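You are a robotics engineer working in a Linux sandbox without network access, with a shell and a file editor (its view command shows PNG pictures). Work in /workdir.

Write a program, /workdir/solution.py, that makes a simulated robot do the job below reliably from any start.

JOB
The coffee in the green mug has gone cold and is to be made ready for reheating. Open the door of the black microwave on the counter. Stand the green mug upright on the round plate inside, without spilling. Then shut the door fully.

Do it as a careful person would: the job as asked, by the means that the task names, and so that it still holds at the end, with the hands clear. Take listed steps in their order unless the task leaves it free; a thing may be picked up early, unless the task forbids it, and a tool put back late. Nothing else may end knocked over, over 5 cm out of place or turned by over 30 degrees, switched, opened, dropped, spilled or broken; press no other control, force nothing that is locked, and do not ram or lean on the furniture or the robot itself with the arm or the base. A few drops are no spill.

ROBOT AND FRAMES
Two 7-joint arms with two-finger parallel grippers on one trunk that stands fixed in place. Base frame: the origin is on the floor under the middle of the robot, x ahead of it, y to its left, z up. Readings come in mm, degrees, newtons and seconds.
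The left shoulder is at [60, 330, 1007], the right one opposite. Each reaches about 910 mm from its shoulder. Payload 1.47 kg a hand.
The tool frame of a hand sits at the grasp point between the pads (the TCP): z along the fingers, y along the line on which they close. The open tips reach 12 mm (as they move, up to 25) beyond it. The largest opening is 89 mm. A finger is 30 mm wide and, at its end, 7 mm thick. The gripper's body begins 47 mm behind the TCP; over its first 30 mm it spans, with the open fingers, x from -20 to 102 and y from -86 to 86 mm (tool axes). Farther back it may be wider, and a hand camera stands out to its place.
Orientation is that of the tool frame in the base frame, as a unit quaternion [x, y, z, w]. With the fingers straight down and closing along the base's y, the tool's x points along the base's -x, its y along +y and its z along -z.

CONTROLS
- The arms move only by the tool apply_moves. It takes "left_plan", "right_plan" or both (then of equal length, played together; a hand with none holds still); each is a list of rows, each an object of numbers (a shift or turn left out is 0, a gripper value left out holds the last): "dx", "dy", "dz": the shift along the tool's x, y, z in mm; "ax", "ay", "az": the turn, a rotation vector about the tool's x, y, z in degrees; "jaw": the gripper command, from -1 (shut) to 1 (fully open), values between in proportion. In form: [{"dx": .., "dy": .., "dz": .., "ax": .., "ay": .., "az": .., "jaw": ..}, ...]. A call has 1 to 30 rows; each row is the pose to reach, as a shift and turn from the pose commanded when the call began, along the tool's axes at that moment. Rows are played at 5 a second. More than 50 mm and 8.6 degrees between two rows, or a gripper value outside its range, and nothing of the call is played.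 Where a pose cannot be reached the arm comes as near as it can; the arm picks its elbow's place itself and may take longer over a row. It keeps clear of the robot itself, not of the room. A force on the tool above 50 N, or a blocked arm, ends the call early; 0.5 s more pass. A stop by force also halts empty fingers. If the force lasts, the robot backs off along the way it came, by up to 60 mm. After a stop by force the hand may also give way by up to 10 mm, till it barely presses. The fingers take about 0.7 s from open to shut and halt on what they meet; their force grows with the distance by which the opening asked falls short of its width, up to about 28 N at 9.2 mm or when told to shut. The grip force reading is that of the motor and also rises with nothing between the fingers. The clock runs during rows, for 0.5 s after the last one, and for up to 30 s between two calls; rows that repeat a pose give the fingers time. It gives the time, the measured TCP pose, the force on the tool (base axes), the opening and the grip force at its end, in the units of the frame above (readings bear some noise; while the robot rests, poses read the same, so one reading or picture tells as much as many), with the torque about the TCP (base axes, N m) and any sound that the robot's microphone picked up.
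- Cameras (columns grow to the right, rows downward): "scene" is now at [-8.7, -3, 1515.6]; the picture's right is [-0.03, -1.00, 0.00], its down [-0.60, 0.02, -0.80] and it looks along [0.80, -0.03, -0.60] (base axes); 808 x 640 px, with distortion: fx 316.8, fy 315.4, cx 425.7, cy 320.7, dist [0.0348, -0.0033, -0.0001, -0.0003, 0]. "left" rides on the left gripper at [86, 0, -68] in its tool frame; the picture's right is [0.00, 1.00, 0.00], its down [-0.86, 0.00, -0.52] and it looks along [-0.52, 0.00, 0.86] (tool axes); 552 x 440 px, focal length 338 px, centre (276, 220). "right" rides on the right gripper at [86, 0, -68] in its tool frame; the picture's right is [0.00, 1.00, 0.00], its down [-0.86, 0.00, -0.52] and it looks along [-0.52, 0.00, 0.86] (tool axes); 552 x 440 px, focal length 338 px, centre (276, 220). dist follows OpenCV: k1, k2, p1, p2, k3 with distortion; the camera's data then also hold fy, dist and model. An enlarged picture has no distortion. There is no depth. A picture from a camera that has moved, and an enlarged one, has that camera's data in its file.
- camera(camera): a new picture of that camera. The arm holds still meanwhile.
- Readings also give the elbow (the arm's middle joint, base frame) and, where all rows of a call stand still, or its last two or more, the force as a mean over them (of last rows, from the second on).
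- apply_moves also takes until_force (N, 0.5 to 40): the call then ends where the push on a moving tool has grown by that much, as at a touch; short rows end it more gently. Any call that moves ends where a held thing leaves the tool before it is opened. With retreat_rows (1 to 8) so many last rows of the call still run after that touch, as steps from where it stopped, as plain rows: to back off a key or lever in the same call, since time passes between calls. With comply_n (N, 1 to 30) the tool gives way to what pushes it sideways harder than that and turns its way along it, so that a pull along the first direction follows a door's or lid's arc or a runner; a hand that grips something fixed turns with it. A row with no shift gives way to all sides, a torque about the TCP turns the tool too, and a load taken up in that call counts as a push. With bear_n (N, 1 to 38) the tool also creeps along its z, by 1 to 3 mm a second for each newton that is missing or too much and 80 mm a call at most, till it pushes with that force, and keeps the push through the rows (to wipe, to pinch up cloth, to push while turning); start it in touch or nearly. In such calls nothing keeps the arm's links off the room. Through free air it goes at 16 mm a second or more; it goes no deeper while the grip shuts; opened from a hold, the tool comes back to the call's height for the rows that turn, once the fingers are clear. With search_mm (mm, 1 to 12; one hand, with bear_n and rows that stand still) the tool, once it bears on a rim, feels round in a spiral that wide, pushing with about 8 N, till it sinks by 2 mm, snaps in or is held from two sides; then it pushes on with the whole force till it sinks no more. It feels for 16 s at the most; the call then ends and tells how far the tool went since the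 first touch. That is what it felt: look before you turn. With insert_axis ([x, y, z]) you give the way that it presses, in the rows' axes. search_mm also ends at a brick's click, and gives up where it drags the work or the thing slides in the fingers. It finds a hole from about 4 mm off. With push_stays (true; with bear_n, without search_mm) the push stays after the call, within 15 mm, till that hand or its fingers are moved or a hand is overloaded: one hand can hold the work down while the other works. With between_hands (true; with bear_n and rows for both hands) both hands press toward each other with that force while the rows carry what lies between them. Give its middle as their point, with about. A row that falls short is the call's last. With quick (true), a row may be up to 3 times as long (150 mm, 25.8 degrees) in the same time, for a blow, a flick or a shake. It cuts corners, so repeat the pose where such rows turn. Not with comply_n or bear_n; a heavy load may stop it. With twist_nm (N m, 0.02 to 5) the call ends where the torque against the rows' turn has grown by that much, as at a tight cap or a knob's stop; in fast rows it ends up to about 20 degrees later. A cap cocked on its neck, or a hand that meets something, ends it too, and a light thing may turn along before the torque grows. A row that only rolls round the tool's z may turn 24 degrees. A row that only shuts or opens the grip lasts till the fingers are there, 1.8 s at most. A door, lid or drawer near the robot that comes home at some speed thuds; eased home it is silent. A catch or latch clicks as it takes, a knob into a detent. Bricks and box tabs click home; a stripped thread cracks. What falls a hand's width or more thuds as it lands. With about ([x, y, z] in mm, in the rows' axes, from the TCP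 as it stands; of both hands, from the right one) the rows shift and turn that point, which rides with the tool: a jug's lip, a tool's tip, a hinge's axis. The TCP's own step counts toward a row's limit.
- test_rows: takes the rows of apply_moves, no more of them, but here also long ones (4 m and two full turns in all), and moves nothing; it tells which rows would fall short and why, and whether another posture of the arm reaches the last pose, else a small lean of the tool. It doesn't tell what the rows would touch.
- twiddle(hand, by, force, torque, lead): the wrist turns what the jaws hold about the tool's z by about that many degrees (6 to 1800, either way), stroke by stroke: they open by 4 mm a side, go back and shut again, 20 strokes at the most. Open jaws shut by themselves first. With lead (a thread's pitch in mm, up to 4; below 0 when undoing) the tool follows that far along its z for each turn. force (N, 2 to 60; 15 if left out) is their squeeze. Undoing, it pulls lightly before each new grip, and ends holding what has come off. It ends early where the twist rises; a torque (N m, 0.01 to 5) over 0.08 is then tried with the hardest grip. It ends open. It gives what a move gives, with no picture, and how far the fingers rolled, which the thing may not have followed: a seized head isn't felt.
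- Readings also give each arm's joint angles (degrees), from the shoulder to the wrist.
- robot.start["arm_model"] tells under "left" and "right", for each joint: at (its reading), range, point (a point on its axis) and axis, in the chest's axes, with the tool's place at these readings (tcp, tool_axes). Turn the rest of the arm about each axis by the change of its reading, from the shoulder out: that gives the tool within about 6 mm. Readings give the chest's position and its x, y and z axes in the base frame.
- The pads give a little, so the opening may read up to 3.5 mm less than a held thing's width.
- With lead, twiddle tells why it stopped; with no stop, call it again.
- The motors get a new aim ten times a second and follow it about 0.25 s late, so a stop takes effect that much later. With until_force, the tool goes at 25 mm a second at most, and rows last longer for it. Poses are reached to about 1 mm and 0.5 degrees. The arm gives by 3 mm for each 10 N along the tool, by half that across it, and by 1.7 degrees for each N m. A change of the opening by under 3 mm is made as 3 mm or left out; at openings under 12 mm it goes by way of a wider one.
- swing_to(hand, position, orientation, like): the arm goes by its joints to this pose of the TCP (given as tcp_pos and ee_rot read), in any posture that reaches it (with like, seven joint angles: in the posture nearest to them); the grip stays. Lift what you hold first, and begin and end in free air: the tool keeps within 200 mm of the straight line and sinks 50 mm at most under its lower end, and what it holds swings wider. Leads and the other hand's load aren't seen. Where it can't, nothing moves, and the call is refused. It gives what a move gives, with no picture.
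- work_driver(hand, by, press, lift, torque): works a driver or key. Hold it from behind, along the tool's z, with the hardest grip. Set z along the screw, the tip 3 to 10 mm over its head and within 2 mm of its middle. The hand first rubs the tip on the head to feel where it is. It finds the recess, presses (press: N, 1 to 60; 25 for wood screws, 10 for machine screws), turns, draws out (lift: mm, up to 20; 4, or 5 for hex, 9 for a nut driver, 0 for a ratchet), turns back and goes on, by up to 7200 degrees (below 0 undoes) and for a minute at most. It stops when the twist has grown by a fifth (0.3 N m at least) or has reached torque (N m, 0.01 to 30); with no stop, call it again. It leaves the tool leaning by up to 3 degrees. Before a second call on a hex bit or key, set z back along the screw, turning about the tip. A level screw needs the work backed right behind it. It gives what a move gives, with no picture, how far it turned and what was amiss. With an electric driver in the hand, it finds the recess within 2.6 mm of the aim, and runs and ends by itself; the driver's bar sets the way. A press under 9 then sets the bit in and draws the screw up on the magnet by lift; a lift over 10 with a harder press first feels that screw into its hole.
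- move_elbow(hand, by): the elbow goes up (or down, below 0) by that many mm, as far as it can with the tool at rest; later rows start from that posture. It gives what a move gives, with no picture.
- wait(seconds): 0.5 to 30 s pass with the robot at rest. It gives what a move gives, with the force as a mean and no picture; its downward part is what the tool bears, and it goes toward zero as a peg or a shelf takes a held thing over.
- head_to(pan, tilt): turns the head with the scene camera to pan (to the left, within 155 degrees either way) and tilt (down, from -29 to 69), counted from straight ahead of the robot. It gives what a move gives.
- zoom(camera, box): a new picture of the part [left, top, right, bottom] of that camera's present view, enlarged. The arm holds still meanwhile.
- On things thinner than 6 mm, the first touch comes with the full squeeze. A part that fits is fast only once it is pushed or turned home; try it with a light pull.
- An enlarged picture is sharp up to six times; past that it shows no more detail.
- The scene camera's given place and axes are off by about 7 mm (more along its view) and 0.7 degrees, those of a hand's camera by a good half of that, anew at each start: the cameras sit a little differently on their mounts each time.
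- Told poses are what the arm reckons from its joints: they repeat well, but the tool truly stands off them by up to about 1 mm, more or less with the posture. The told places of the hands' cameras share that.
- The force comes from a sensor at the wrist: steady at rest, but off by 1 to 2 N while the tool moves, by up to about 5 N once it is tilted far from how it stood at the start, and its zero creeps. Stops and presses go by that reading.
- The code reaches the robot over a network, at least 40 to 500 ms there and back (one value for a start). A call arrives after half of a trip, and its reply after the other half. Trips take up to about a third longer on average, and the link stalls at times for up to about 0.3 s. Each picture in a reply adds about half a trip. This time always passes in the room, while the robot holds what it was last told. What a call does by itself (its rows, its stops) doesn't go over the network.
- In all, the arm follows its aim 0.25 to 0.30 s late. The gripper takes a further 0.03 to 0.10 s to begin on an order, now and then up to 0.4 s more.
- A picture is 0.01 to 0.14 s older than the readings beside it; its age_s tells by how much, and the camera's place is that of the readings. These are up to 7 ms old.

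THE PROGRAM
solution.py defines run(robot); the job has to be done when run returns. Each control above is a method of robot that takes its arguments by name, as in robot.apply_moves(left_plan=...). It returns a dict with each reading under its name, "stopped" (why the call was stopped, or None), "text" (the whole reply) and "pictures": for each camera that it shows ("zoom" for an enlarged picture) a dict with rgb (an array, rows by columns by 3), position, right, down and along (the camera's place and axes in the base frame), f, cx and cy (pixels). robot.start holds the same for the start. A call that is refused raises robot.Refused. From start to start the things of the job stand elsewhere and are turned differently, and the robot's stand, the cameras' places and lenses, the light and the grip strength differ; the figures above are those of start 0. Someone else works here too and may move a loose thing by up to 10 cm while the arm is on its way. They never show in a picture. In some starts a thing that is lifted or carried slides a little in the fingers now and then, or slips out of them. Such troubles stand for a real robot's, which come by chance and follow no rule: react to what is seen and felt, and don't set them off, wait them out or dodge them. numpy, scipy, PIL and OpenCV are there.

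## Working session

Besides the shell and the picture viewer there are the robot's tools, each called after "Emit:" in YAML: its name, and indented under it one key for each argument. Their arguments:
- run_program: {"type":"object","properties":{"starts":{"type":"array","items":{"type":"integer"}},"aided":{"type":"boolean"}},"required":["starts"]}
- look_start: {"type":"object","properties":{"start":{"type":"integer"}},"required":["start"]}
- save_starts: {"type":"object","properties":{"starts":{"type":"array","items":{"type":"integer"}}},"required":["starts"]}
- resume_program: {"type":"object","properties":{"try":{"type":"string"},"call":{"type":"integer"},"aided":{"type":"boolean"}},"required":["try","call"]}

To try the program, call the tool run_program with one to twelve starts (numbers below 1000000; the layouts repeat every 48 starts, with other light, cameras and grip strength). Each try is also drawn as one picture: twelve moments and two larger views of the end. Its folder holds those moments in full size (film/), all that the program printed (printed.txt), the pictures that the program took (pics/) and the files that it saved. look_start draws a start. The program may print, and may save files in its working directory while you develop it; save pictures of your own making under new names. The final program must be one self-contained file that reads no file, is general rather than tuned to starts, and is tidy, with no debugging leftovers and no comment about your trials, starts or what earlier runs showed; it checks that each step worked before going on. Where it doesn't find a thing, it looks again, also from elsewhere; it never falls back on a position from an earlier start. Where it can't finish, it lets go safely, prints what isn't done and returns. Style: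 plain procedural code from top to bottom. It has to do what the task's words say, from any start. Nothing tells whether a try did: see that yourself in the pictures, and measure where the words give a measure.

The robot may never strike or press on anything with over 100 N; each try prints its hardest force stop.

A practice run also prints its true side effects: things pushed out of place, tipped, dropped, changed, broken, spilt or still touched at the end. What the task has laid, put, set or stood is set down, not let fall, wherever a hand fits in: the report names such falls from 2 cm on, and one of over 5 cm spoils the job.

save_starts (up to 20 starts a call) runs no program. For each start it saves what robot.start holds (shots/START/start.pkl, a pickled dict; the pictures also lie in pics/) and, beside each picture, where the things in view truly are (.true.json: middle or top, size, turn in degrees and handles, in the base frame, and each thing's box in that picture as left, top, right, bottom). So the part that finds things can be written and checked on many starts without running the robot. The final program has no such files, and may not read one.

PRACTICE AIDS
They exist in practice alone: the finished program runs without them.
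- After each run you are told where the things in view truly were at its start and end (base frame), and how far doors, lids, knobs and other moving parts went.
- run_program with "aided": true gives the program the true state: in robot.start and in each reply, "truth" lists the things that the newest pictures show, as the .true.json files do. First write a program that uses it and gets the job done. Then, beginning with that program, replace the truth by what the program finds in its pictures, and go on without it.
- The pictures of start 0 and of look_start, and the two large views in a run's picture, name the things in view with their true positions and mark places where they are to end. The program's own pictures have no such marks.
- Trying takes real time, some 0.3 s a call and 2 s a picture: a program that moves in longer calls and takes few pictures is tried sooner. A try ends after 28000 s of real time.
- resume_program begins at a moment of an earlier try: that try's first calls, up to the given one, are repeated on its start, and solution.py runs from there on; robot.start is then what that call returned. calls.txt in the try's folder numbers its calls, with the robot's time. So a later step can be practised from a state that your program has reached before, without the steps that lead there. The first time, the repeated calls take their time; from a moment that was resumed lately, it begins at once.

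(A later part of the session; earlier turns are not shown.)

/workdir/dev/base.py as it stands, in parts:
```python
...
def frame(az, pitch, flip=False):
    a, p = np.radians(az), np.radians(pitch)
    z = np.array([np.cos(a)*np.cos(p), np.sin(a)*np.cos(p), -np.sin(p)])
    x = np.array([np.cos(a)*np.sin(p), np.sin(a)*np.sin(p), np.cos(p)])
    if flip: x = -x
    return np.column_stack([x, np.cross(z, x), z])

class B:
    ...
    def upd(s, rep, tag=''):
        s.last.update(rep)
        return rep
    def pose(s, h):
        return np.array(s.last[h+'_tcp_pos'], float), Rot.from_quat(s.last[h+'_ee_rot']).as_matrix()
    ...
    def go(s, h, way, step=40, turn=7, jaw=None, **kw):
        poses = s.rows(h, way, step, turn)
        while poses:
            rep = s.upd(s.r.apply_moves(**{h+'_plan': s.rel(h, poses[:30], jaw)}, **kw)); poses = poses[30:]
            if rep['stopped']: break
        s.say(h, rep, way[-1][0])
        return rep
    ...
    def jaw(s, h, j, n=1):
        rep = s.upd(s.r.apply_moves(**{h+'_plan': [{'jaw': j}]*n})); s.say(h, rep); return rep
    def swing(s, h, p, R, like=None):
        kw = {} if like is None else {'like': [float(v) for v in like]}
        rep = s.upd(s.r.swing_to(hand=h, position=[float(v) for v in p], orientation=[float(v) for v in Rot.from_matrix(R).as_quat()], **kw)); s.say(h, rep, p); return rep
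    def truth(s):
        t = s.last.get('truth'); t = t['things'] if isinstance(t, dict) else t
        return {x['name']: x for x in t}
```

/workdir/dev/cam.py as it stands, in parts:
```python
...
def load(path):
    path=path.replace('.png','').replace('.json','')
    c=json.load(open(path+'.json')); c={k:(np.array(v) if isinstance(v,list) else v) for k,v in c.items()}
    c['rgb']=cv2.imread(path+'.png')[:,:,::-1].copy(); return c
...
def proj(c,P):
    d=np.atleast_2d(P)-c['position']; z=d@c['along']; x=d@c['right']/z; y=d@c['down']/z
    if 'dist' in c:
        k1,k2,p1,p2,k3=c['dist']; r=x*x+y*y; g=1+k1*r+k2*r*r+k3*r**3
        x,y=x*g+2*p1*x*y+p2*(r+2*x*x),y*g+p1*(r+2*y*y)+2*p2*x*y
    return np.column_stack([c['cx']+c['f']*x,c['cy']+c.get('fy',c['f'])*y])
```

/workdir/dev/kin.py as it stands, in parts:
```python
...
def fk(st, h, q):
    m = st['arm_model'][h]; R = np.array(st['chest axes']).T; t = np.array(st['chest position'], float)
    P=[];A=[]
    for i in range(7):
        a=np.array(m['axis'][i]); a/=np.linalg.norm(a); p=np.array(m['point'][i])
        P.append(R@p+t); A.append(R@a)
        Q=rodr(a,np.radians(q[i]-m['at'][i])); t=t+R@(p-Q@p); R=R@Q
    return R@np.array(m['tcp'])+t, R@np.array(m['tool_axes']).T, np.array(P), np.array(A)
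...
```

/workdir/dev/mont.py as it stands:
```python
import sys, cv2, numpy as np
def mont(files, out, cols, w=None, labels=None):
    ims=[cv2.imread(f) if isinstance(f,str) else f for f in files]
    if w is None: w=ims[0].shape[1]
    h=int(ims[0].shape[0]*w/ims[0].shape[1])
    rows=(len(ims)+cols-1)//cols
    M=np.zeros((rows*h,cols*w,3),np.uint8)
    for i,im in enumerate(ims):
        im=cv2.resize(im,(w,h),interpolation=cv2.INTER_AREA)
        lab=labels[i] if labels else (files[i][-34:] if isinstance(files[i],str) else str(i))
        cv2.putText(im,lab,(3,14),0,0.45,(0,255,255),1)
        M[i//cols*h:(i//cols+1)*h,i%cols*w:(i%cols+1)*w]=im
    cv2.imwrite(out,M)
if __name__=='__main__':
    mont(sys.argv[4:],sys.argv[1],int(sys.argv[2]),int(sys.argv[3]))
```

```bash
cd /workdir; cut -c1-330 runs/005_start0/printed.txt | head -32; ls runs/005_start0/pics; python3 dev/mont.py dev/m1.png 3 552 runs/005_start0/pics/0*[1-9]_right.png runs/005_start0/pics/0[1-9]0_right.png
```

```text
left t 2.8 aim [ 300  520 1260] at [300.2, 520.3, 1259.4] F [0.0, -0.5, 0.2] M [0.06, -0.01, 0.01] w 88.8 0.1 q [74.0, -53.8, -35.4, 81.1, -43.7, 137.8, -164.1] el [31.0, 541.0, 1214.9] STOP None pics []
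right t 5.2 aim [ 576. -339. 1240.] at [576.4, -337.8, 1240.0] F [0.1, 0.9, 0.6] M [-0.1, 0.03, -0.03] w 44.4 0.0 q [126.7, -20.6, -104.5, 61.5, -23.8, 101.9, -167.6] el [169.9, -391.8, 1277.0] STOP None pics []
right t 6.4 aim [ 586. -339. 1170.] at [585.2, -340.2, 1170.2] F [0.5, -0.1, 0.3] M [-0.02, 0.08, 0.0] w 44.4 0.0 q [109.0, -21.5, -90.7, 80.7, -24.6, 88.7, -165.1] el [145.1, -414.9, 1279.1] STOP None pics []
right t 9.7 aim [ 596. -339. 1105.] at [596.5, -338.2, 1105.1] F [0.2, 0.1, 0.4] M [-0.01, 0.05, 0.0] w 44.4 0.1 q [105.8, -23.9, -89.9, 91.9, -26.8, 78.6, -163.1] el [143.1, -429.9, 1275.0] STOP None pics []
right t 11.0 aim None at [596.6, -339.1, 1104.9] F [0.2, -1.4, 0.1] M [-0.08, 0.06, -0.02] w 12.0 27.7 q [105.8, -23.9, -89.9, 92.0, -26.9, 78.6, -163.1] el [143.1, -429.9, 1275.0] STOP None pics []
right t 12.1 aim [ 593. -339. 1105.] at [596.1, -339.0, 1104.9] F [9.1, -2.1, 0.2] M [-0.03, -0.15, 0.14] w 12.0 28.2 q [105.1, -23.7, -89.3, 92.4, -26.7, 78.3, -162.8] el [141.0, -429.0, 1276.0] STOP None pics []
[]
right t 13.1 aim [ 590. -338. 1105.] at [591.8, -338.4, 1105.0] F [12.1, -1.8, -0.5] M [0.03, -0.36, -0.1] w 12.0 27.9 q [102.2, -23.1, -87.0, 93.9, -26.3, 77.5, -162.0] el [134.9, -428.9, 1278.1] STOP None pics []
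[]
right t 14.1 aim [ 588. -338. 1105.] at [583.0, -337.2, 1105.0] F [0.1, -1.0, 0.2] M [0.11, 0.01, -0.06] w 12.0 27.9 q [100.9, -22.7, -85.7, 94.2, -25.6, 78.9, -161.7] el [132.0, -428.0, 1278.9] STOP None pics []
[]
right t 14.8 aim [ 585. -337. 1105.] at [583.8, -337.1, 1104.9] F [-3.2, -1.4, 1.1] M [0.01, 0.15, 0.16] w 12.0 28.4 q [100.9, -22.7, -85.7, 94.3, -25.6, 78.7, -161.5] el [131.9, -427.1, 1279.1] STOP None pics []
[]
right t 15.6 aim [ 582. -337. 1105.] at [583.3, -337.1, 1104.9] F [-2.3, -1.0, 0.7] M [0.0, 0.15, 0.17] w 12.0 28.2 q [99.5, -22.3, -84.6, 95.1, -25.6, 77.8, -160.5] el [128.8, -426.8, 1280.1] STOP None pics []
[]
right t 16.6 aim [ 579. -337. 1105.] at [580.2, -336.7, 1105.0] F [2.0, 0.3, 0.4] M [0.09, 0.02, -0.14] w 12.0 27.5 q [97.2, -22.1, -82.6, 96.2, -25.5, 77.3, -159.8] el [125.1, -426.9, 1281.2] STOP None pics []
[]
right t 17.8 aim [ 574. -336. 1105.] at [573.6, -335.3, 1105.1] F [0.8, 0.5, 0.1] M [0.0, 0.06, -0.17] w 12.0 27.7 q [94.6, -22.0, -79.9, 97.3, -25.3, 77.6, -158.9] el [119.9, -427.1, 1282.0] STOP None pics []
[]
right t 19.1 aim [ 563. -333. 1105.] at [563.2, -333.2, 1104.9] F [0.1, -0.3, 0.5] M [-0.03, 0.05, 0.0] w 12.0 27.4 q [90.3, -22.2, -75.4, 99.3, -25.4, 77.9, -156.4] el [111.1, -427.9, 1282.9] STOP None pics []
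[]
right t 21.3 aim [ 542. -328. 1105.] at [541.4, -327.3, 1105.1] F [0.6, 0.7, 0.0] M [-0.17, 0.03, -0.04] w 12.0 27.7 q [82.2, -24.3, -65.6, 103.8, -27.2, 78.3, -149.4] el [94.1, -436.0, 1282.9] STOP None pics []
[]
right t 22.7 aim [ 443. -278. 1105.] at [442.5, -277.6, 1105.0] F [2.4, 2.0, 0.1] M [0.01, -0.01, -0.02] w 12.0 27.4 q [65.6, -33.6, -38.3, 118.4, -29.3, 84.3, -116.7] el [37.0, -460.2, 1273.9] STOP None pics []
right t 24.1 aim [ 367. -197. 1105.] at [366.9, -197.0, 1105.1] F [4.9, 2.2, -0.4] M [-0.01, -0.03, -0.13] w 12.0 27.9 q [62.3, -32.3, -22.3, 121.6, -21.6, 89.4, -86.5] el [23.9, -442.0, 1280.9] STOP None pics []
right t 25.6 aim [ 323.  -95. 1105.] at [323.3, -95.7, 1105.2] F [4.5, 0.4, -0.4] M [0.06, 0.0, -0.14] w 12.0 28.0 q [63.4, -20.8, -12.4, 113.8, -12.5, 91.9, -57.6] el [44.9, -385.1, 1298.9] STOP None pics []
right t 26.9 aim [ 315.  -12. 1105.] at [314.8, -12.0, 1105.0] F [5.8, -0.9, -0.1] M [0.01, -0.04, -0.08] w 12.0 27.6 q [63.5, -6.9, -7.6, 100.6, -7.2, 94.0, -39.0] el [74.0, -318.0, 1304.0] STOP None pics []
right t 28.8 aim None at [314.8, -11.0, 1104.9] F [0.4, -0.3, 0.2] M [0.06, 0.07, -0.01] w 44.8 0.0 q [63.5, -6.7, -7.6, 100.5, -7.1, 94.1, -38.9] el [74.0, -317.0, 1303.9] STOP None pics []
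right t 30.4 aim [ 315.  -12. 1230.] at [313.5, -12.0, 1231.6] F [0.4, -0.3, -0.1] M [0.06, 0.07, -0.01] w 44.8 0.2 q [61.9, 2.7, -6.5, 67.9, -6.8, 117.0, -42.6] el [95.9, -274.9, 1297.0] STOP None pics []
right t 33.6 aim [ 300 -450 1260] at [300.9, -450.2, 1258.8] F [0.0, 0.7, -0.3] M [-0.1, 0.02, -0.02] w 44.8 0.0 q [74.4, -60.5, -25.2, 95.0, -40.8, 129.1, -150.2] el [19.0, -559.1, 1193.0] STOP None pics []
right t 37.7 aim [ 514. -212. 1020.] at [514.5, -106.3, 1137.2] F [0.7, -0.1, 0.2] M [-0.03, 0.1, 0.0] w 44.8 0.0 q [83.0, -23.1, -46.1, 113.6, -26.2, 57.4, -98.7] el [88.0, -416.0, 1291.1] STOP stopped (right hand): the force on the tool passed its limit at 141 N (the readings are from after the stop); the commanded pose is now
right t 42.3 aim [ 514. -212. 1010.] at [513.2, -210.3, 1008.9] F [1.4, -1.4, -0.5] M [-0.04, -0.09, 0.24] w 44.8 0.1 q [125.6, -85.1, -107.4, 157.2, -29.2, -91.4, -78.5] el [271.0, -539.0, 1015.9] STOP None pics []
000_left.json
000_left.png
000_right.json
000_right.png
000_scene.json
000_scene.png
004_right.json
004_right.png
006_right.json
006_right.png
008_right.json
008_right.png
011_right.json
011_right.png
012_scene.json
012_scene.png
028_right.json
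028_right.png
032_right.json
032_right.png
036_scene.json
036_scene.png
037_zoom.json
037_zoom.png
039_right.json
039_right.png
042_right.json
042_right.png
044_right.json
044_right.png
045_scene.json
045_scene.png[ WARN:0@0.073] global loadsave.cpp:275 findDecoder imread_('runs/005_start0/pics/0[1-9]0_right.png'): can't open/read file: check file path/integrity
Traceback (most recent call last):
  File "/workdir/dev/mont.py", line 15, in <module>
    mont(sys.argv[4:],sys.argv[1],int(sys.argv[2]),int(sys.argv[3]))
    ~~~~^^^^^^^^^^^^^^^^^^^^^^^^^^^^^^^^^^^^^^^^^^^^^^^^^^^^^^^^^^^^
  File "/workdir/dev/mont.py", line 9, in mont
    im=cv2.resize(im,(w,h),interpolation=cv2.INTER_AREA)
cv2.error: OpenCV(4.12.0) /io/opencv/modules/imgproc/src/resize.cpp:4208: error: (-215:Assertion failed) !ssize.empty() in function 'resize'
```

View /workdir/dev/m1.png

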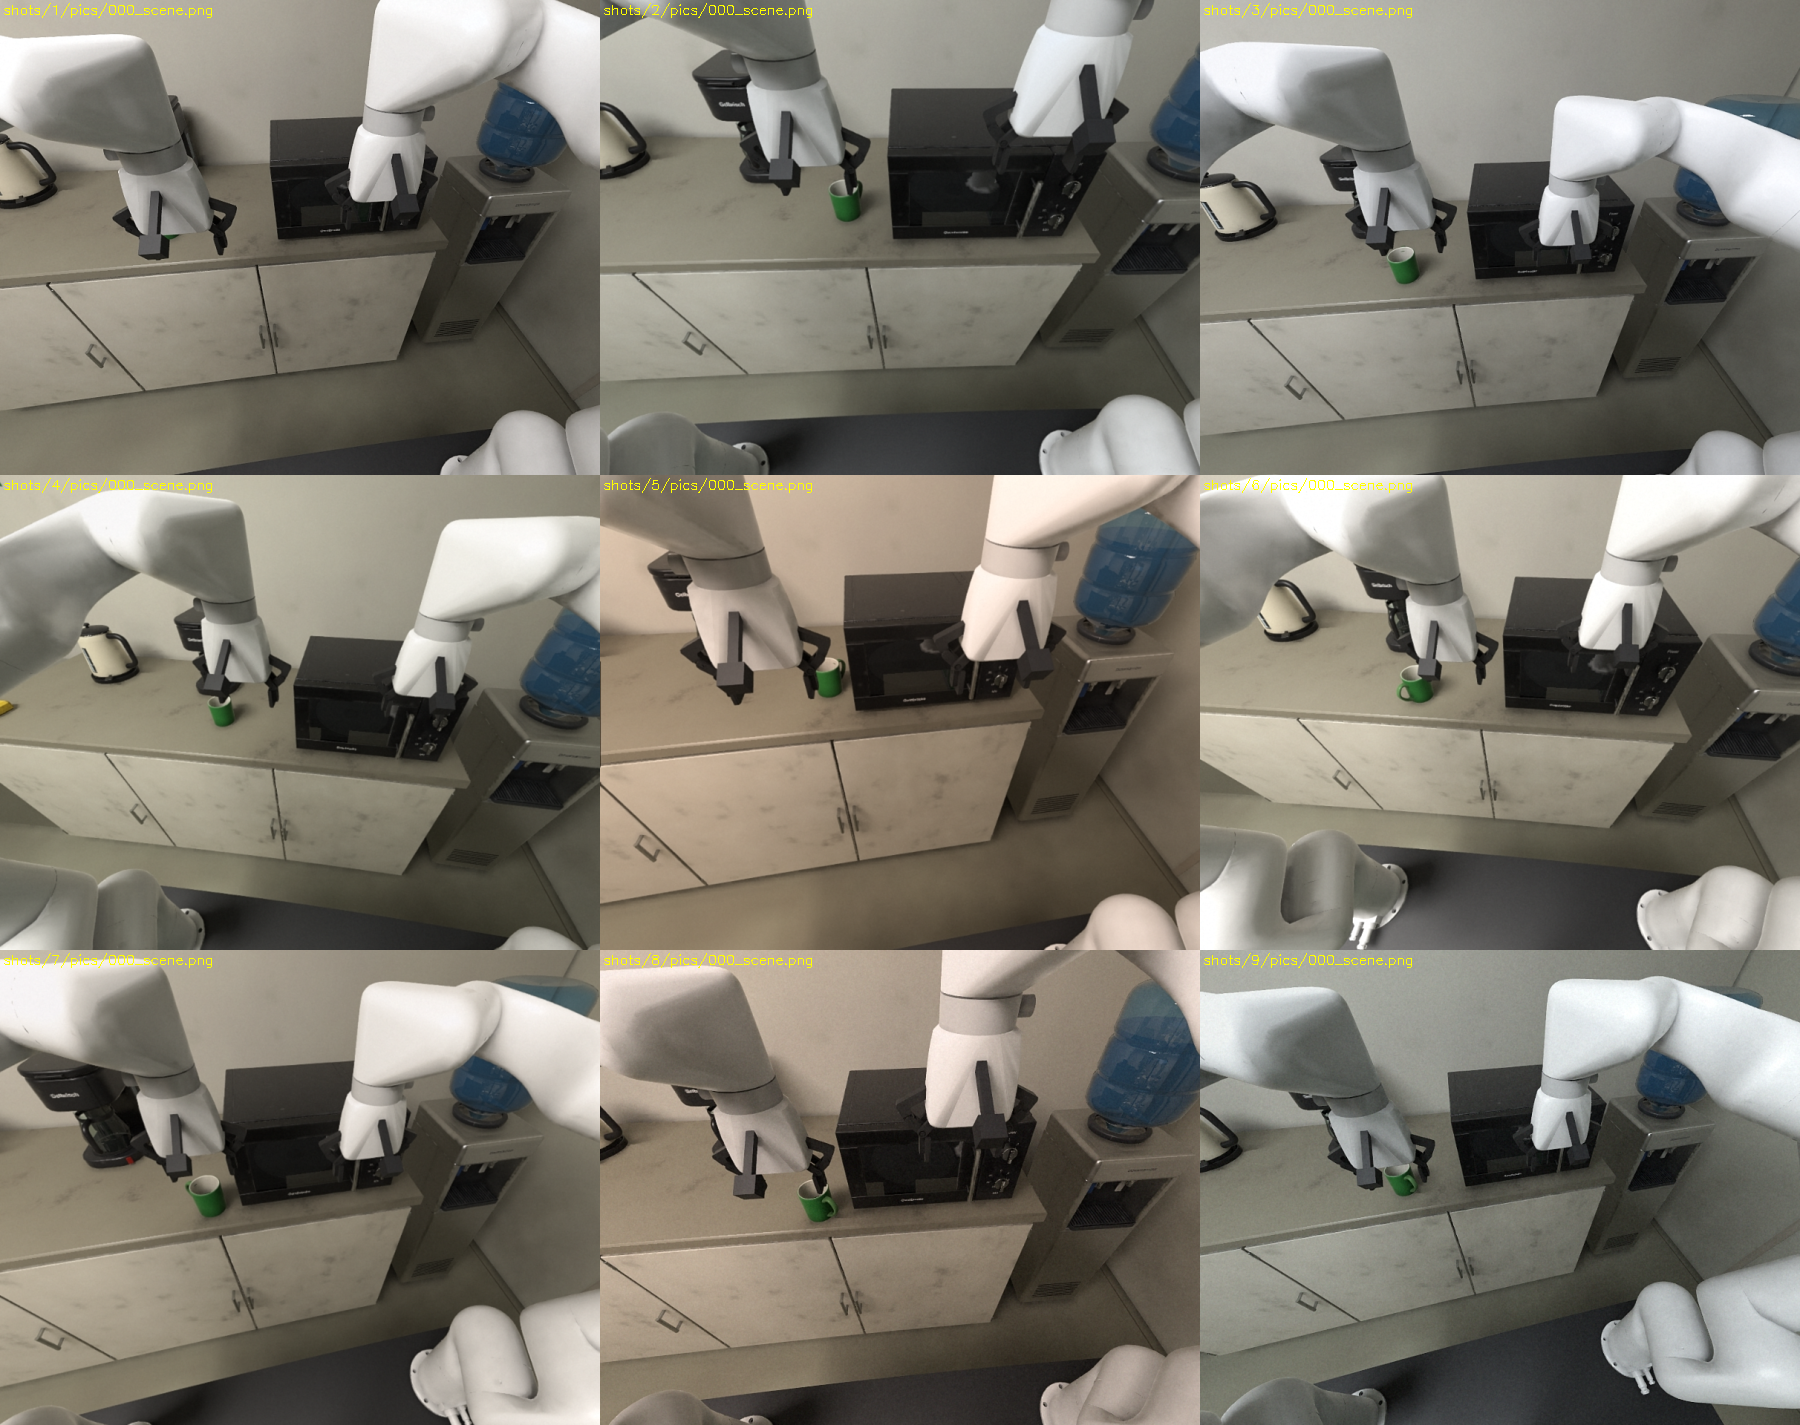

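```bash
cd /workdir; python3 dev/mont.py dev/m1.png 3 552 $(ls runs/005_start0/pics/*_right.png | tail -n +2)
```

```text
(no output)
```

View /workdir/dev/m1.png

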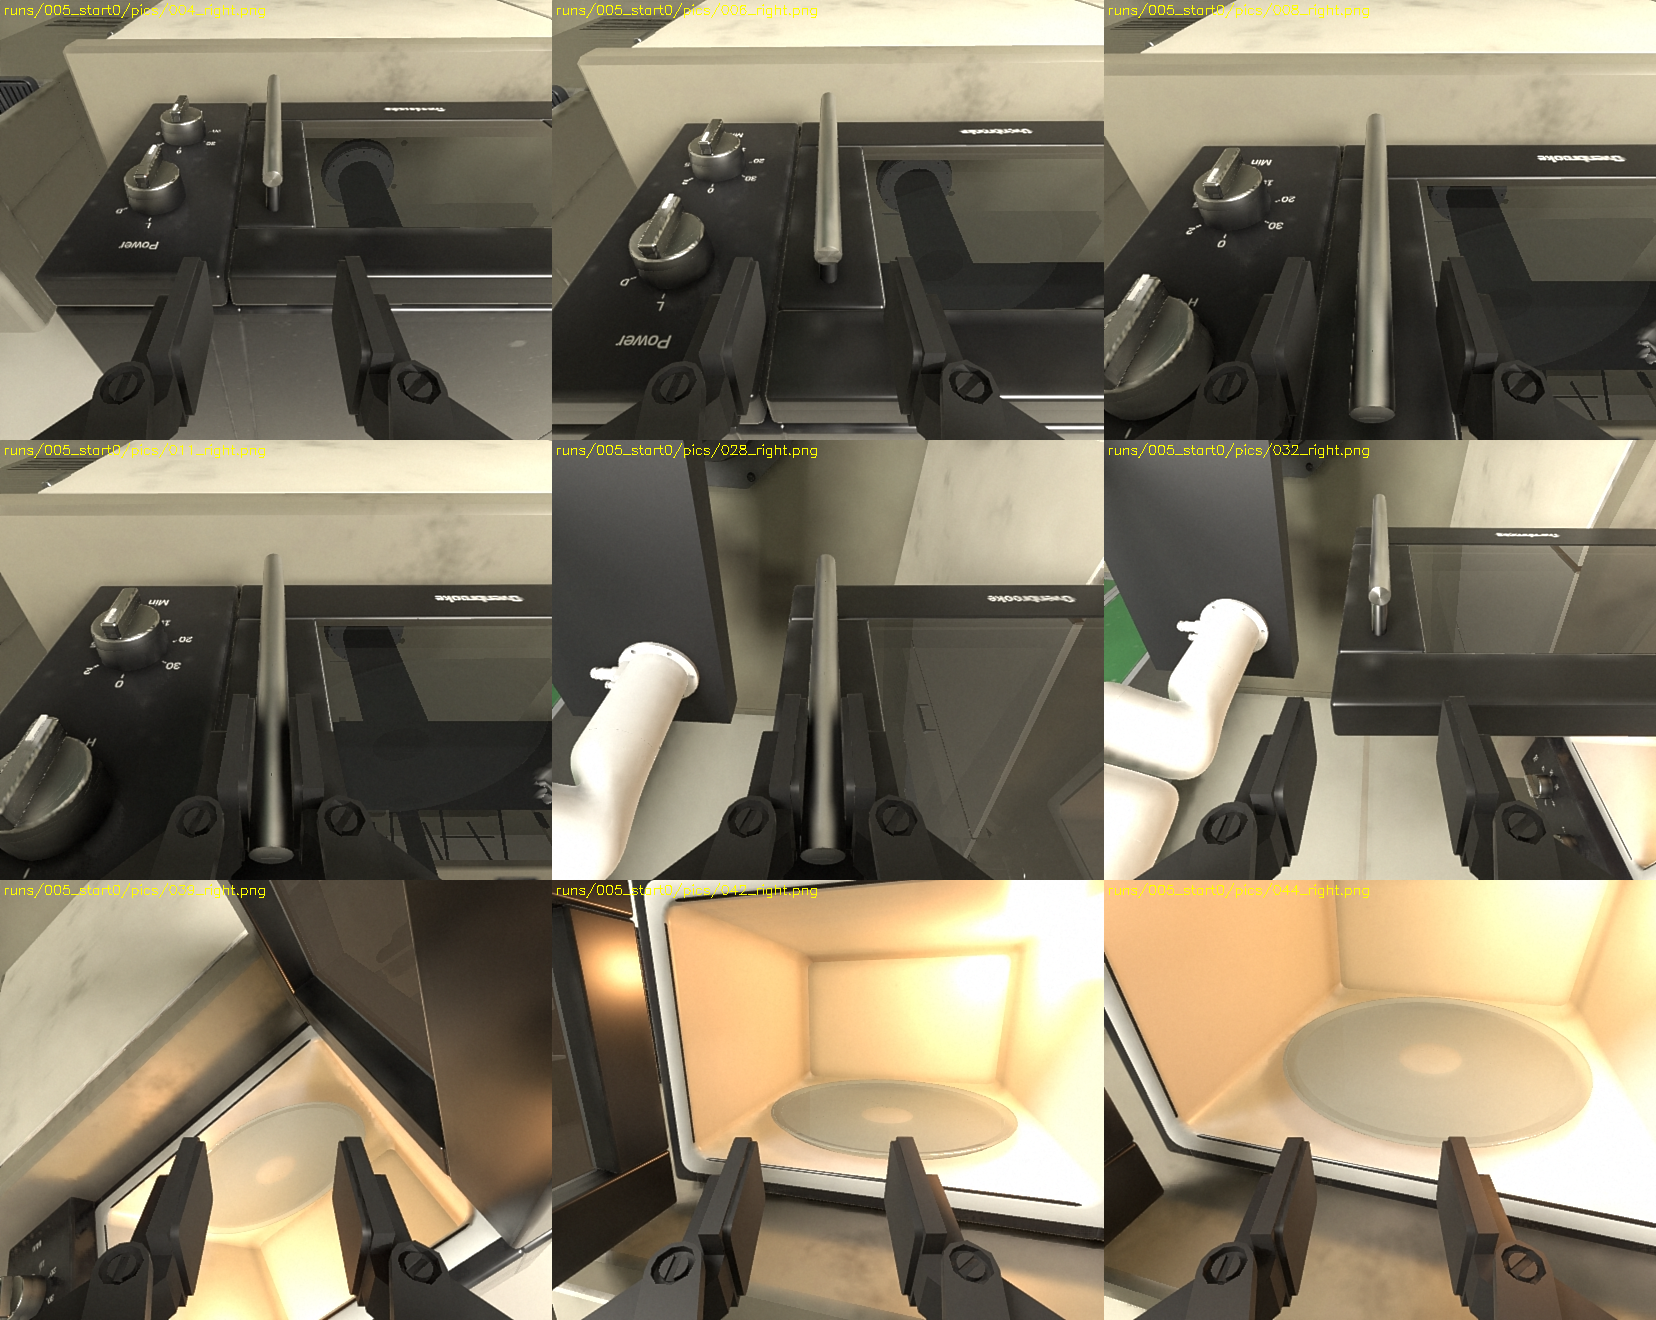

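View /workdir/runs/005_start0/pics/037_zoom.png

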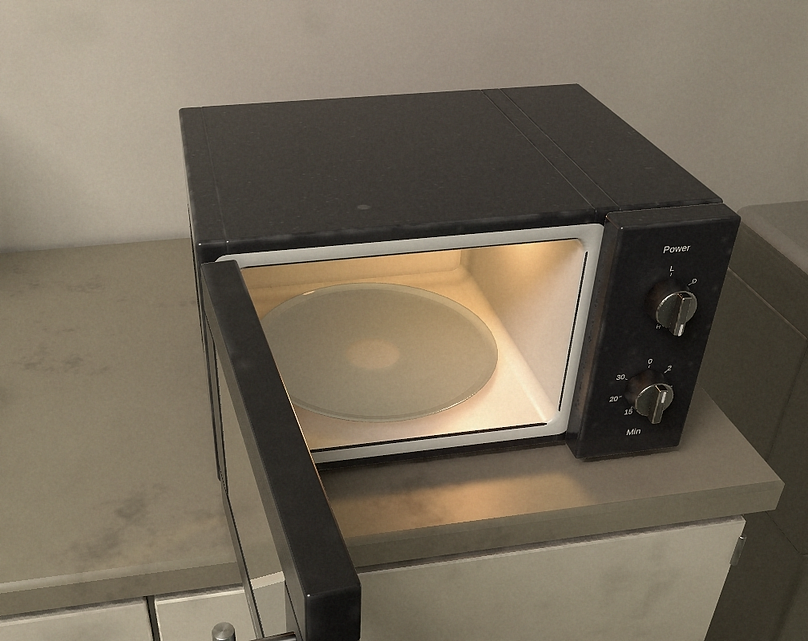

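View /workdir/runs/005_start0/pics/045_scene.png

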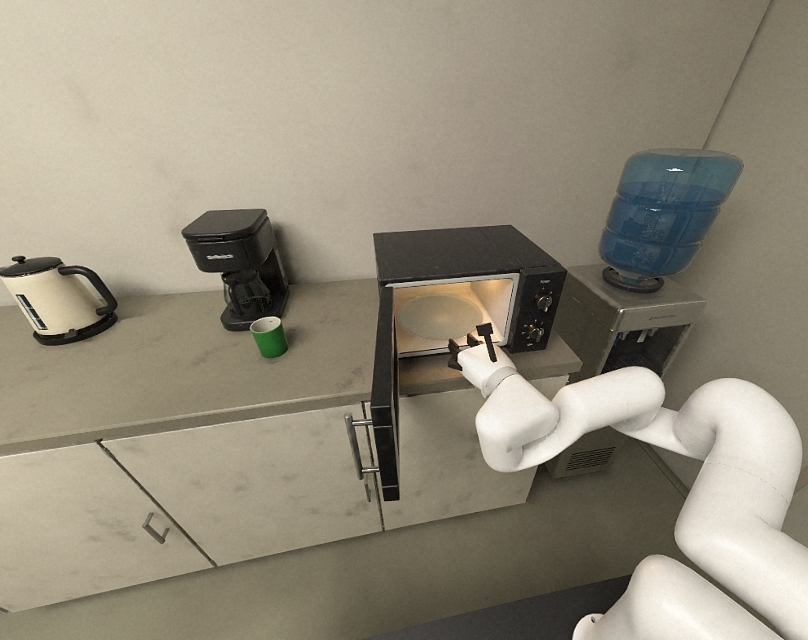

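```bash
cd /workdir; python3 - <<'E'
import sys; sys.path.insert(0,'dev'); from cam import *
np.set_printoptions(precision=1,suppress=True)
c=load('runs/005_start0/pics/037_zoom.png')
print(proj(c,np.array([[813,-203,952],[634,-424,1094],[634,-424,997]])))
for n,(u,v) in dict(TR=(586,238),BR=(555,424),TL=(228,266),fTR=(604,225),fBR=(566,436),top=(600,212),Bm=(400,441),Tm=(400,252)).items(): print(n,hit(c,u,v,0,664))
for n,(u,v) in dict(r=(497,352),t=(365,283),b=(378,421),c=(373,354)).items(): print(n,hit(c,u,v,2,955))
for n,(u,v) in dict(a=(202,264),b=(238,260),c=(307,594),d=(359,586)).items(): print(n,hit(c,u,v,2,1170))
c=load('runs/005_start0/pics/042_right.png')
for n,(u,v) in dict(TL=(115,25),BL=(141,280),Tm=(230,6),Bm=(300,302)).items(): print(n,hit(c,u,v,0,664))
for n,(u,v) in dict(l=(219,230),r=(465,245),t=(340,200),b=(345,279),c=(335,235)).items(): print(n,hit(c,u,v,2,955))
for x in (940,960): 
  for n,(u,v) in dict(bTL=(257,78),bBL=(259,196),bTR=(465,68),bBR=(446,202)).items(): print(n,hit(c,u,v,0,x))
E
```

```text
[[368.1 344.9]
 [656.1 299.1]
 [635.4 386.6]]
TR [ 664. -362. 1145.]
BR [ 664.  -364.2  935.9]
TL [ 664.   -48.9 1147.5]
fTR [ 664.  -376.7 1156.4]
fBR [ 664.  -378.6  918.2]
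top [ 664.  -370.7 1169.3]
Bm [ 664.  -203.9  937.1]
Tm [ 664.  -194.7 1146.9]
r [ 770.8 -336.8  955. ]
t [ 941.2 -226.1  955. ]
b [ 676.6 -184.1  955. ]
c [ 790.5 -203.6  955. ]
a [ 630.   -27.2 1170. ]
b [ 631.6  -55.4 1170. ]
c [ 290.2  -57.4 1170. ]
d [ 290.8  -83.3 1170. ]
TL [ 664.   -48.  1142.8]
BL [664.  -42.6 938.7]
Tm [ 664.  -137.8 1148. ]
Bm [ 664.  -188.1  937.8]
l [770.1 -71.7 955. ]
r [ 786.8 -332.7  955. ]
t [ 961.1 -193.9  955. ]
b [ 678.5 -221.2  955. ]
c [ 785.6 -203.   955. ]
bTL [ 940.   -65.9 1136.7]
bBL [940.  -65.7 959.1]
bTR [ 940.  -343.  1139.4]
bBR [ 940.  -342.9  965.2]
bTL [ 960.   -59.4 1139.1]
bBL [960.  -59.2 954.6]
bTR [ 960.  -347.3 1142. ]
bBR [ 960.  -347.3  960.9]
```

```bash
cd /workdir; cat > dev/iktest.py <<'E'
import sys; sys.path.insert(0,'dev')
from kin import *; from base import frame
np.set_printoptions(precision=1,suppress=True,linewidth=150)
st=pickle.load(open('shots/0/start.pkl','rb'))
def jac(h,q):
    p,R,P,A=fk(st,h,q); return p,R,np.vstack([np.cross(A,p-P).T/1000,A.T]),P
def follow(h,q,p1,R1,k=0,rest=None,W=np.ones(7)):
    q=np.array(q,float); p0,R0,_,_=jac(h,q); rv=Rot.from_matrix(R0.T@R1).as_rotvec()
    n=int(np.ceil(max(np.linalg.norm(p1-p0)/40,np.degrees(np.linalg.norm(rv))/7)))*2
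    for i in range(1,n+1):
        pt=p0+(p1-p0)*i/n; Rt=R0@Rot.from_rotvec(rv*i/n).as_matrix()
        for it in range(3):
            p,R,J,P=jac(h,q); e=np.r_[(pt-p)/1000,Rot.from_matrix(Rt@R.T).as_rotvec()]
            Jp=(W[:,None]*J.T)@np.linalg.inv(J@(W[:,None]*J.T)+1e-5*np.eye(6)); dq=np.degrees(Jp@e)
            if it==0 and k: dq+=k*(np.eye(7)-Jp@J)@(rest-q)
            q+=dq
    return q,P[3]
cases=[('left',st['left_joint angles'],[300,520,1260],frame(0,90,True),[74.0, -53.8, -35.4, 81.1, -43.7, 137.8, -164.1]),
('right',st['right_joint angles'],[576,-339,1240],frame(0,80,True),[126.7, -20.6, -104.5, 61.5, -23.8, 101.9, -167.6]),
('right',[126.7, -20.6, -104.5, 61.5, -23.8, 101.9, -167.6],[586,-339,1170],frame(0,80,True),[109.0, -21.5, -90.7, 80.7, -24.6, 88.7, -165.1]),
('right',[61.9, 2.7, -6.5, 67.9, -6.8, 117.0, -42.6],[300,-450,1260],frame(0,80,True),[74.4, -60.5, -25.2, 95.0, -40.8, 129.1, -150.2]),
('left',[-49.8, -35.6, -2.2, 111.4, 18.6, 81.5, -41.1],[534,308,1235],frame(0,30),[-37.7, -42.5, 31.8, 132.3, 46.6, 29.4, -30.1]),
('left',[-37.7, -42.5, 31.8, 132.3, 46.6, 29.4, -30.1],[634,308,1195],frame(0,45),[-58.0, -19.3, 52.5, 110.6, 26.4, 37.7, -15.4]),
('left',[-58.0, -19.3, 52.5, 110.6, 26.4, 37.7, -15.4],[534,178,1085],frame(-40,0),[-16.7, -23.3, 20.7, 151.1, 133.3, 56.1, -139.2]),
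('right',[83.0, -23.1, -46.1, 113.6, -26.2, 57.4, -98.7],[514,-212,1010],frame(15,-15),[125.6, -85.1, -107.4, 157.2, -29.2, -91.4, -78.5]),
('right',[125.6, -85.1, -107.4, 157.2, -29.2, -91.4, -78.5],[584,-212,1010],frame(15,5),[122.4, -75.0, -90.2, 149.6, 9.2, -75.7, -77.8])]
for h,q,p,R,qt in cases:
    print(h,np.array(qt)); print('   ',*follow(h,q,np.array(p,float),R))
E
python3 dev/iktest.py
```

```text
left [  74.   -53.8  -35.4   81.1  -43.7  137.8 -164.1]
    [  41.2  -36.4  -39.2   85.1  -26.2  121.8 -186.6] [ -24.3  448.  1267.3]
right [ 126.7  -20.6 -104.5   61.5  -23.8  101.9 -167.6]
    [  50.9   20.   -74.3   61.6   23.3  101.7 -193.9] [ 170.5 -273.5 1277.6]
right [ 109.   -21.5  -90.7   80.7  -24.6   88.7 -165.1]
    [ 110.9  -16.   -98.1   80.9  -17.8   86.7 -169.4] [ 139.5 -393.3 1286.8]
right [  74.4  -60.5  -25.2   95.   -40.8  129.1 -150.2]
    [  73.2  -59.7  -25.4   94.8  -40.3  128.7 -150.8] [  15.1 -555.6 1195.9]
left [-37.7 -42.5  31.8 132.3  46.6  29.4 -30.1]
    [-37.9 -42.8  31.8 132.3  47.7  29.8 -31.2] [ -54.4  206.2 1252.5]
left [-58.  -19.3  52.5 110.6  26.4  37.7 -15.4]
    [-57.7 -19.4  52.3 110.9  26.3  37.4 -15.4] [  59.1  251.3 1294.2]
left [ -16.7  -23.3   20.7  151.1  133.3   56.1 -139.2]
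    [ -15.8  -23.2   20.2  150.9  133.4   55.3 -139.2] [  -3.   293.7 1295.9]
right [ 125.6  -85.1 -107.4  157.2  -29.2  -91.4  -78.5]
    [ 126.5  -80.9 -108.7  156.8  -28.6  -92.8  -74.5] [ 273.3 -534.9 1036.9]
right [122.4 -75.  -90.2 149.6   9.2 -75.7 -77.8]
    [122.2 -75.9 -89.9 149.7   9.4 -75.4 -78.8] [ 255.4 -542.3 1078.8]
```

```bash
cd /workdir; cat > dev/e3.py <<'E'
def Rz(a): return Rot.from_euler('z', a, degrees=True).as_matrix()
def zoomat(robot, P, half):
    c = robot.camera(camera='scene')['pictures']['scene']
    d = np.array(P)-c['position']; z = d@c['along']; u = c['cx']+c['f']*(d@c['right'])/z; v = c['cy']+c['f']*(d@c['down'])/z
    w = half*c['f']/z
    return robot.zoom(camera='scene', box=[int(u-w), int(v-w*.79), int(u+w), int(v+w*.79)])
def run(robot):
    b = B(robot); T = b.truth(); piv = np.array(T['microwave door']['pivot']); piv[2] = 0
    b.swing('left', [330, 560, 1250], frame(10, 60))
    robot.head_to(pan=0, tilt=35)
    R = frame(90, 0)
    b.swing('right', [450, 100, 1200], R)
    zoomat(robot, [450, 20, 1200], 170)
    t = np.radians(-55)
    R2 = Rot.from_rotvec([0, t, 0]).as_matrix()@R
    b.go('right', [([450, 100, 1200], R2)])
    zoomat(robot, [450, 20, 1200], 170)
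    b.jaw('right', 0.75)
    zoomat(robot, [450, 20, 1200], 170)
    b.jaw('right', -0.7)
    zoomat(robot, [450, 20, 1200], 170)
    b.jaw('right', 1)
    R2 = Rot.from_rotvec([0, np.radians(35), 0]).as_matrix()@R
    b.go('right', [([450, 100, 1200], R2)])
    zoomat(robot, [450, 20, 1200], 170)
    zoomat(robot, [450, -80, 1200], 300)
E
cat dev/base.py dev/e3.py > solution.py
```

```text
(no output)
```

Emit:
run_program:
  starts: [0]
  aided: true

```text
start 0: the program ran to its end; ended at 17 s after 20 calls; force stops 0; side effects: none; picture: runs/006_start0/film.png
truly, at the start (base frame, mm): microwave door middle [648.0, -194.0, 1041.0], turned to 0.0 degrees (shut 0.0, open 100.0); mug middle [809.0, 298.0, 947.0], turned -2.0 degrees; microwave power dial middle [620.0, -424.0, 1094.0], turned to 180.0 degrees (shut 0.0, open 180.0); microwave timer dial middle [620.0, -424.0, 997.0], turned to 0.0 degrees (shut 0.0, open 300.0)
truly, at the end (base frame, mm): microwave door middle [648.0, -194.0, 1041.0], turned to 0.0 degrees (shut 0.0, open 100.0); mug middle [809.0, 298.0, 947.0], turned -2.0 degrees
truly, parts that move: microwave door turns from 0 (shut) to 100 (open) degrees: 0 at the start, 0 to 0 on the way, 0 at the end; microwave power dial turns from 0 (shut) to 180 (open) degrees: 180 at the start, 180 to 180 on the way, 180 at the end; microwave timer dial turns from 0 (shut) to 300 (open) degrees: 0 at the start, 0 to 0 on the way, 0 at the end
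left t 2.8 aim [ 330  560 1250] at [329.9, 560.5, 1250.4] F [-1.5, 2.1, 0.1] M [-0.24, -0.22, -0.15] w 88.8 0.1 q [-50.0, -35.3, -2.1, 111.0, 18.5, 81.8, -40.8] el [-23.0, 234.0, 1275.9] STOP None pics []
right t 6.9 aim [ 450  100 1200] at [450.5, 100.2, 1199.4] F [0.8, -0.1, -1.3] M [0.2, 0.03, 0.14] w 88.8 0.0 q [53.5, -5.3, -22.8, 118.8, 101.6, 61.3, -117.5] el [88.9, -324.9, 1303.0] STOP None pics []
right t 9.3 aim [ 450  100 1200] at [449.9, 99.6, 1200.6] F [0.9, -0.1, -1.3] M [0.19, 0.03, 0.15] w 88.8 0.0 q [51.4, -5.7, -20.6, 119.1, 101.8, 60.9, -172.4] el [86.9, -326.1, 1302.9] STOP None pics []
right t 10.4 aim None at [449.9, 99.5, 1200.5] F [0.8, -0.1, -1.2] M [0.18, 0.03, 0.14] w 78.0 0.0 q [51.5, -5.7, -20.7, 119.1, 101.8, 60.9, -172.3] el [86.9, -326.1, 1302.9] STOP None pics []
right t 11.7 aim None at [449.9, 99.5, 1200.5] F [0.9, -0.1, -1.3] M [0.19, 0.03, 0.14] w 13.2 0.1 q [51.5, -5.7, -20.7, 119.1, 101.8, 60.9, -172.3] el [86.9, -326.1, 1302.9] STOP None pics []
right t 13.3 aim None at [449.9, 99.5, 1200.5] F [1.1, 0.0, -1.4] M [0.2, 0.03, 0.18] w 88.8 0.0 q [51.5, -5.7, -20.7, 119.1, 101.8, 60.9, -172.3] el [86.9, -326.1, 1302.9] STOP None pics []
right t 16.5 aim [ 450  100 1200] at [449.7, 100.6, 1200.2] F [0.8, -0.2, -1.4] M [0.22, 0.03, 0.15] w 88.8 0.1 q [49.9, -5.4, -19.1, 119.1, 102.3, 61.2, -82.9] el [87.1, -325.0, 1303.0] STOP None pics []
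```

```bash
cd /workdir; cat > dev/grid.py <<'E'
import sys; sys.path.insert(0,'dev'); from cam import *; from base import *; from mont import mont
import glob
fs=sorted(glob.glob('runs/006_start0/pics/*_zoom.png')); R=frame(90,0); ims=[]
for f,t in zip(fs,[0,-55,-55,-55,35,35]):
    c=load(f); im=c['rgb'][:,:,::-1].copy(); Q=Rot.from_rotvec([0,np.radians(t),0]).as_matrix()@R; p=np.array([450,100,1200.])
    def line(a,b,col):
        u=proj(c,np.array([p+Q@a,p+Q@b])); cv2.line(im,tuple(np.round(u[0]).astype(int).tolist()),tuple(np.round(u[1]).astype(int).tolist()),col,1,cv2.LINE_AA)
    for k in range(-100,101,20):
        col=(0,0,255) if k==0 else (0,200,0)
        if t==35: line([k,0,-260],[k,0,40],col)
        else: line([0,k,-260],[0,k,40],col)
    for z in range(-260,41,20):
        col=(0,0,255) if z==0 else (0,200,0)
        if t==35: line([-100,0,z],[100,0,z],col)
        else: line([0,-100,z],[0,100,z],col)
    ims.append(cv2.addWeighted(im,.6,c['rgb'][:,:,::-1].copy(),.4,0))
mont([ims[1],ims[3],ims[4],ims[5]],'dev/m1.png',2)
E
python3 dev/grid.py
```

```text
(no output)
```

View /workdir/dev/m1.png

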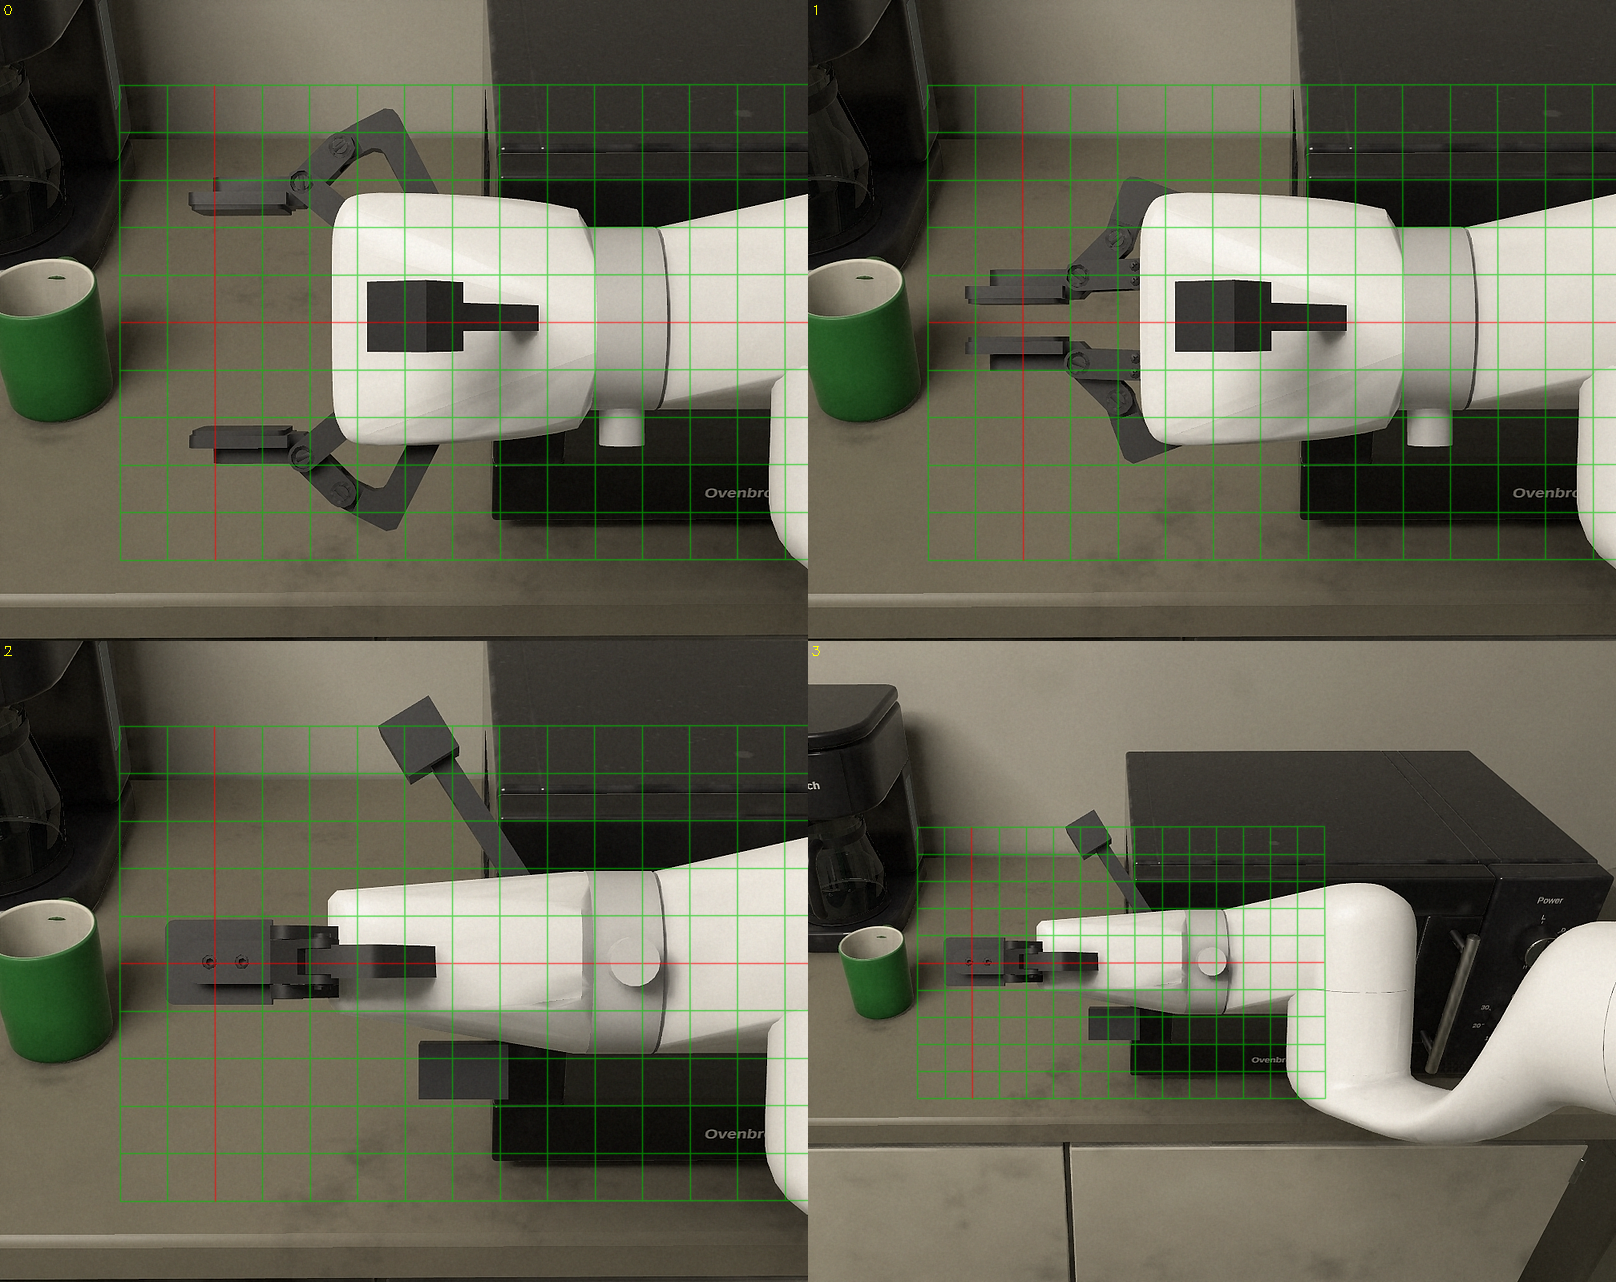

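```bash
cd /workdir; cat > dev/e4.py <<'E'
def run(robot):
    b = B(robot); b.say = lambda *a: None
    def mug(cam='left'):
        b.upd(robot.camera(camera=cam)); m = b.truth().get('mug')
        if m is None: return None, None
        a = np.radians(m['yaw']); return np.array(m['centre'])-19*np.array([np.cos(a), np.sin(a), 0]), m
    b.swing('right', [330, -560, 1250], frame(-10, 60))
    m = b.truth()['mug']; a = np.radians(m['yaw']); c = np.array(m['centre'])-19*np.array([np.cos(a), np.sin(a), 0]); c0 = c
    R = frame(m['yaw'], 90)
    b.swing('left', [c[0]-80, c[1], 1220], R, like=[0, 0, 0, 90, 0, 90, 0])
    log = []
    for z in (1120, 1030):
        b.go('left', [([c[0], c[1], z], R)])
        c, m = mug(); log.append(np.round(c-c0).tolist())
    print('moved', log)
    R = frame(m['yaw'], 90)
    b.go('left', [([c[0], c[1], 1030], R)])
    f0 = np.array(b.go('left', [([c[0], c[1], 966], R)], step=10, until_force=10)['left_ft_force'])
    r = b.jaw('left', -1); print('grip', r['left_grip_width'], r['left_grip_force'])
    for p, st in [([0, 0, 10], 5), ([0, 0, 50], 10), ([0, 0, 150], 20), ([-80, 0, 280], 20), ([-150, -150, 280], 20), ([-80, 0, 280], 40), ([0, 0, 100], 40), ([0, 0, 10], 20)]:
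        r = b.go('left', [(np.array([c[0], c[1], 966])+p, R)], step=st)
        cc, m = mug()
        print(r['t'], p, 'rel', None if cc is None else (np.round(cc-b.pose('left')[0]).tolist(), m['tilt']), 'w', r['left_grip_width'], 'dFz', round(r['left_ft_force'][2]-f0[2], 1), r['stopped'], r['text'].split('\n')[20:])
    r = b.go('left', [([c[0], c[1], 955], R)], step=3, until_force=5); print(r['left_tcp_pos'], r['left_ft_force'], r['stopped'])
    b.jaw('left', 1)
    b.go('left', [([c[0], c[1], 1100], R)])
    mug()
E
cat dev/base.py dev/e4.py > solution.py
```

```text
(no output)
```

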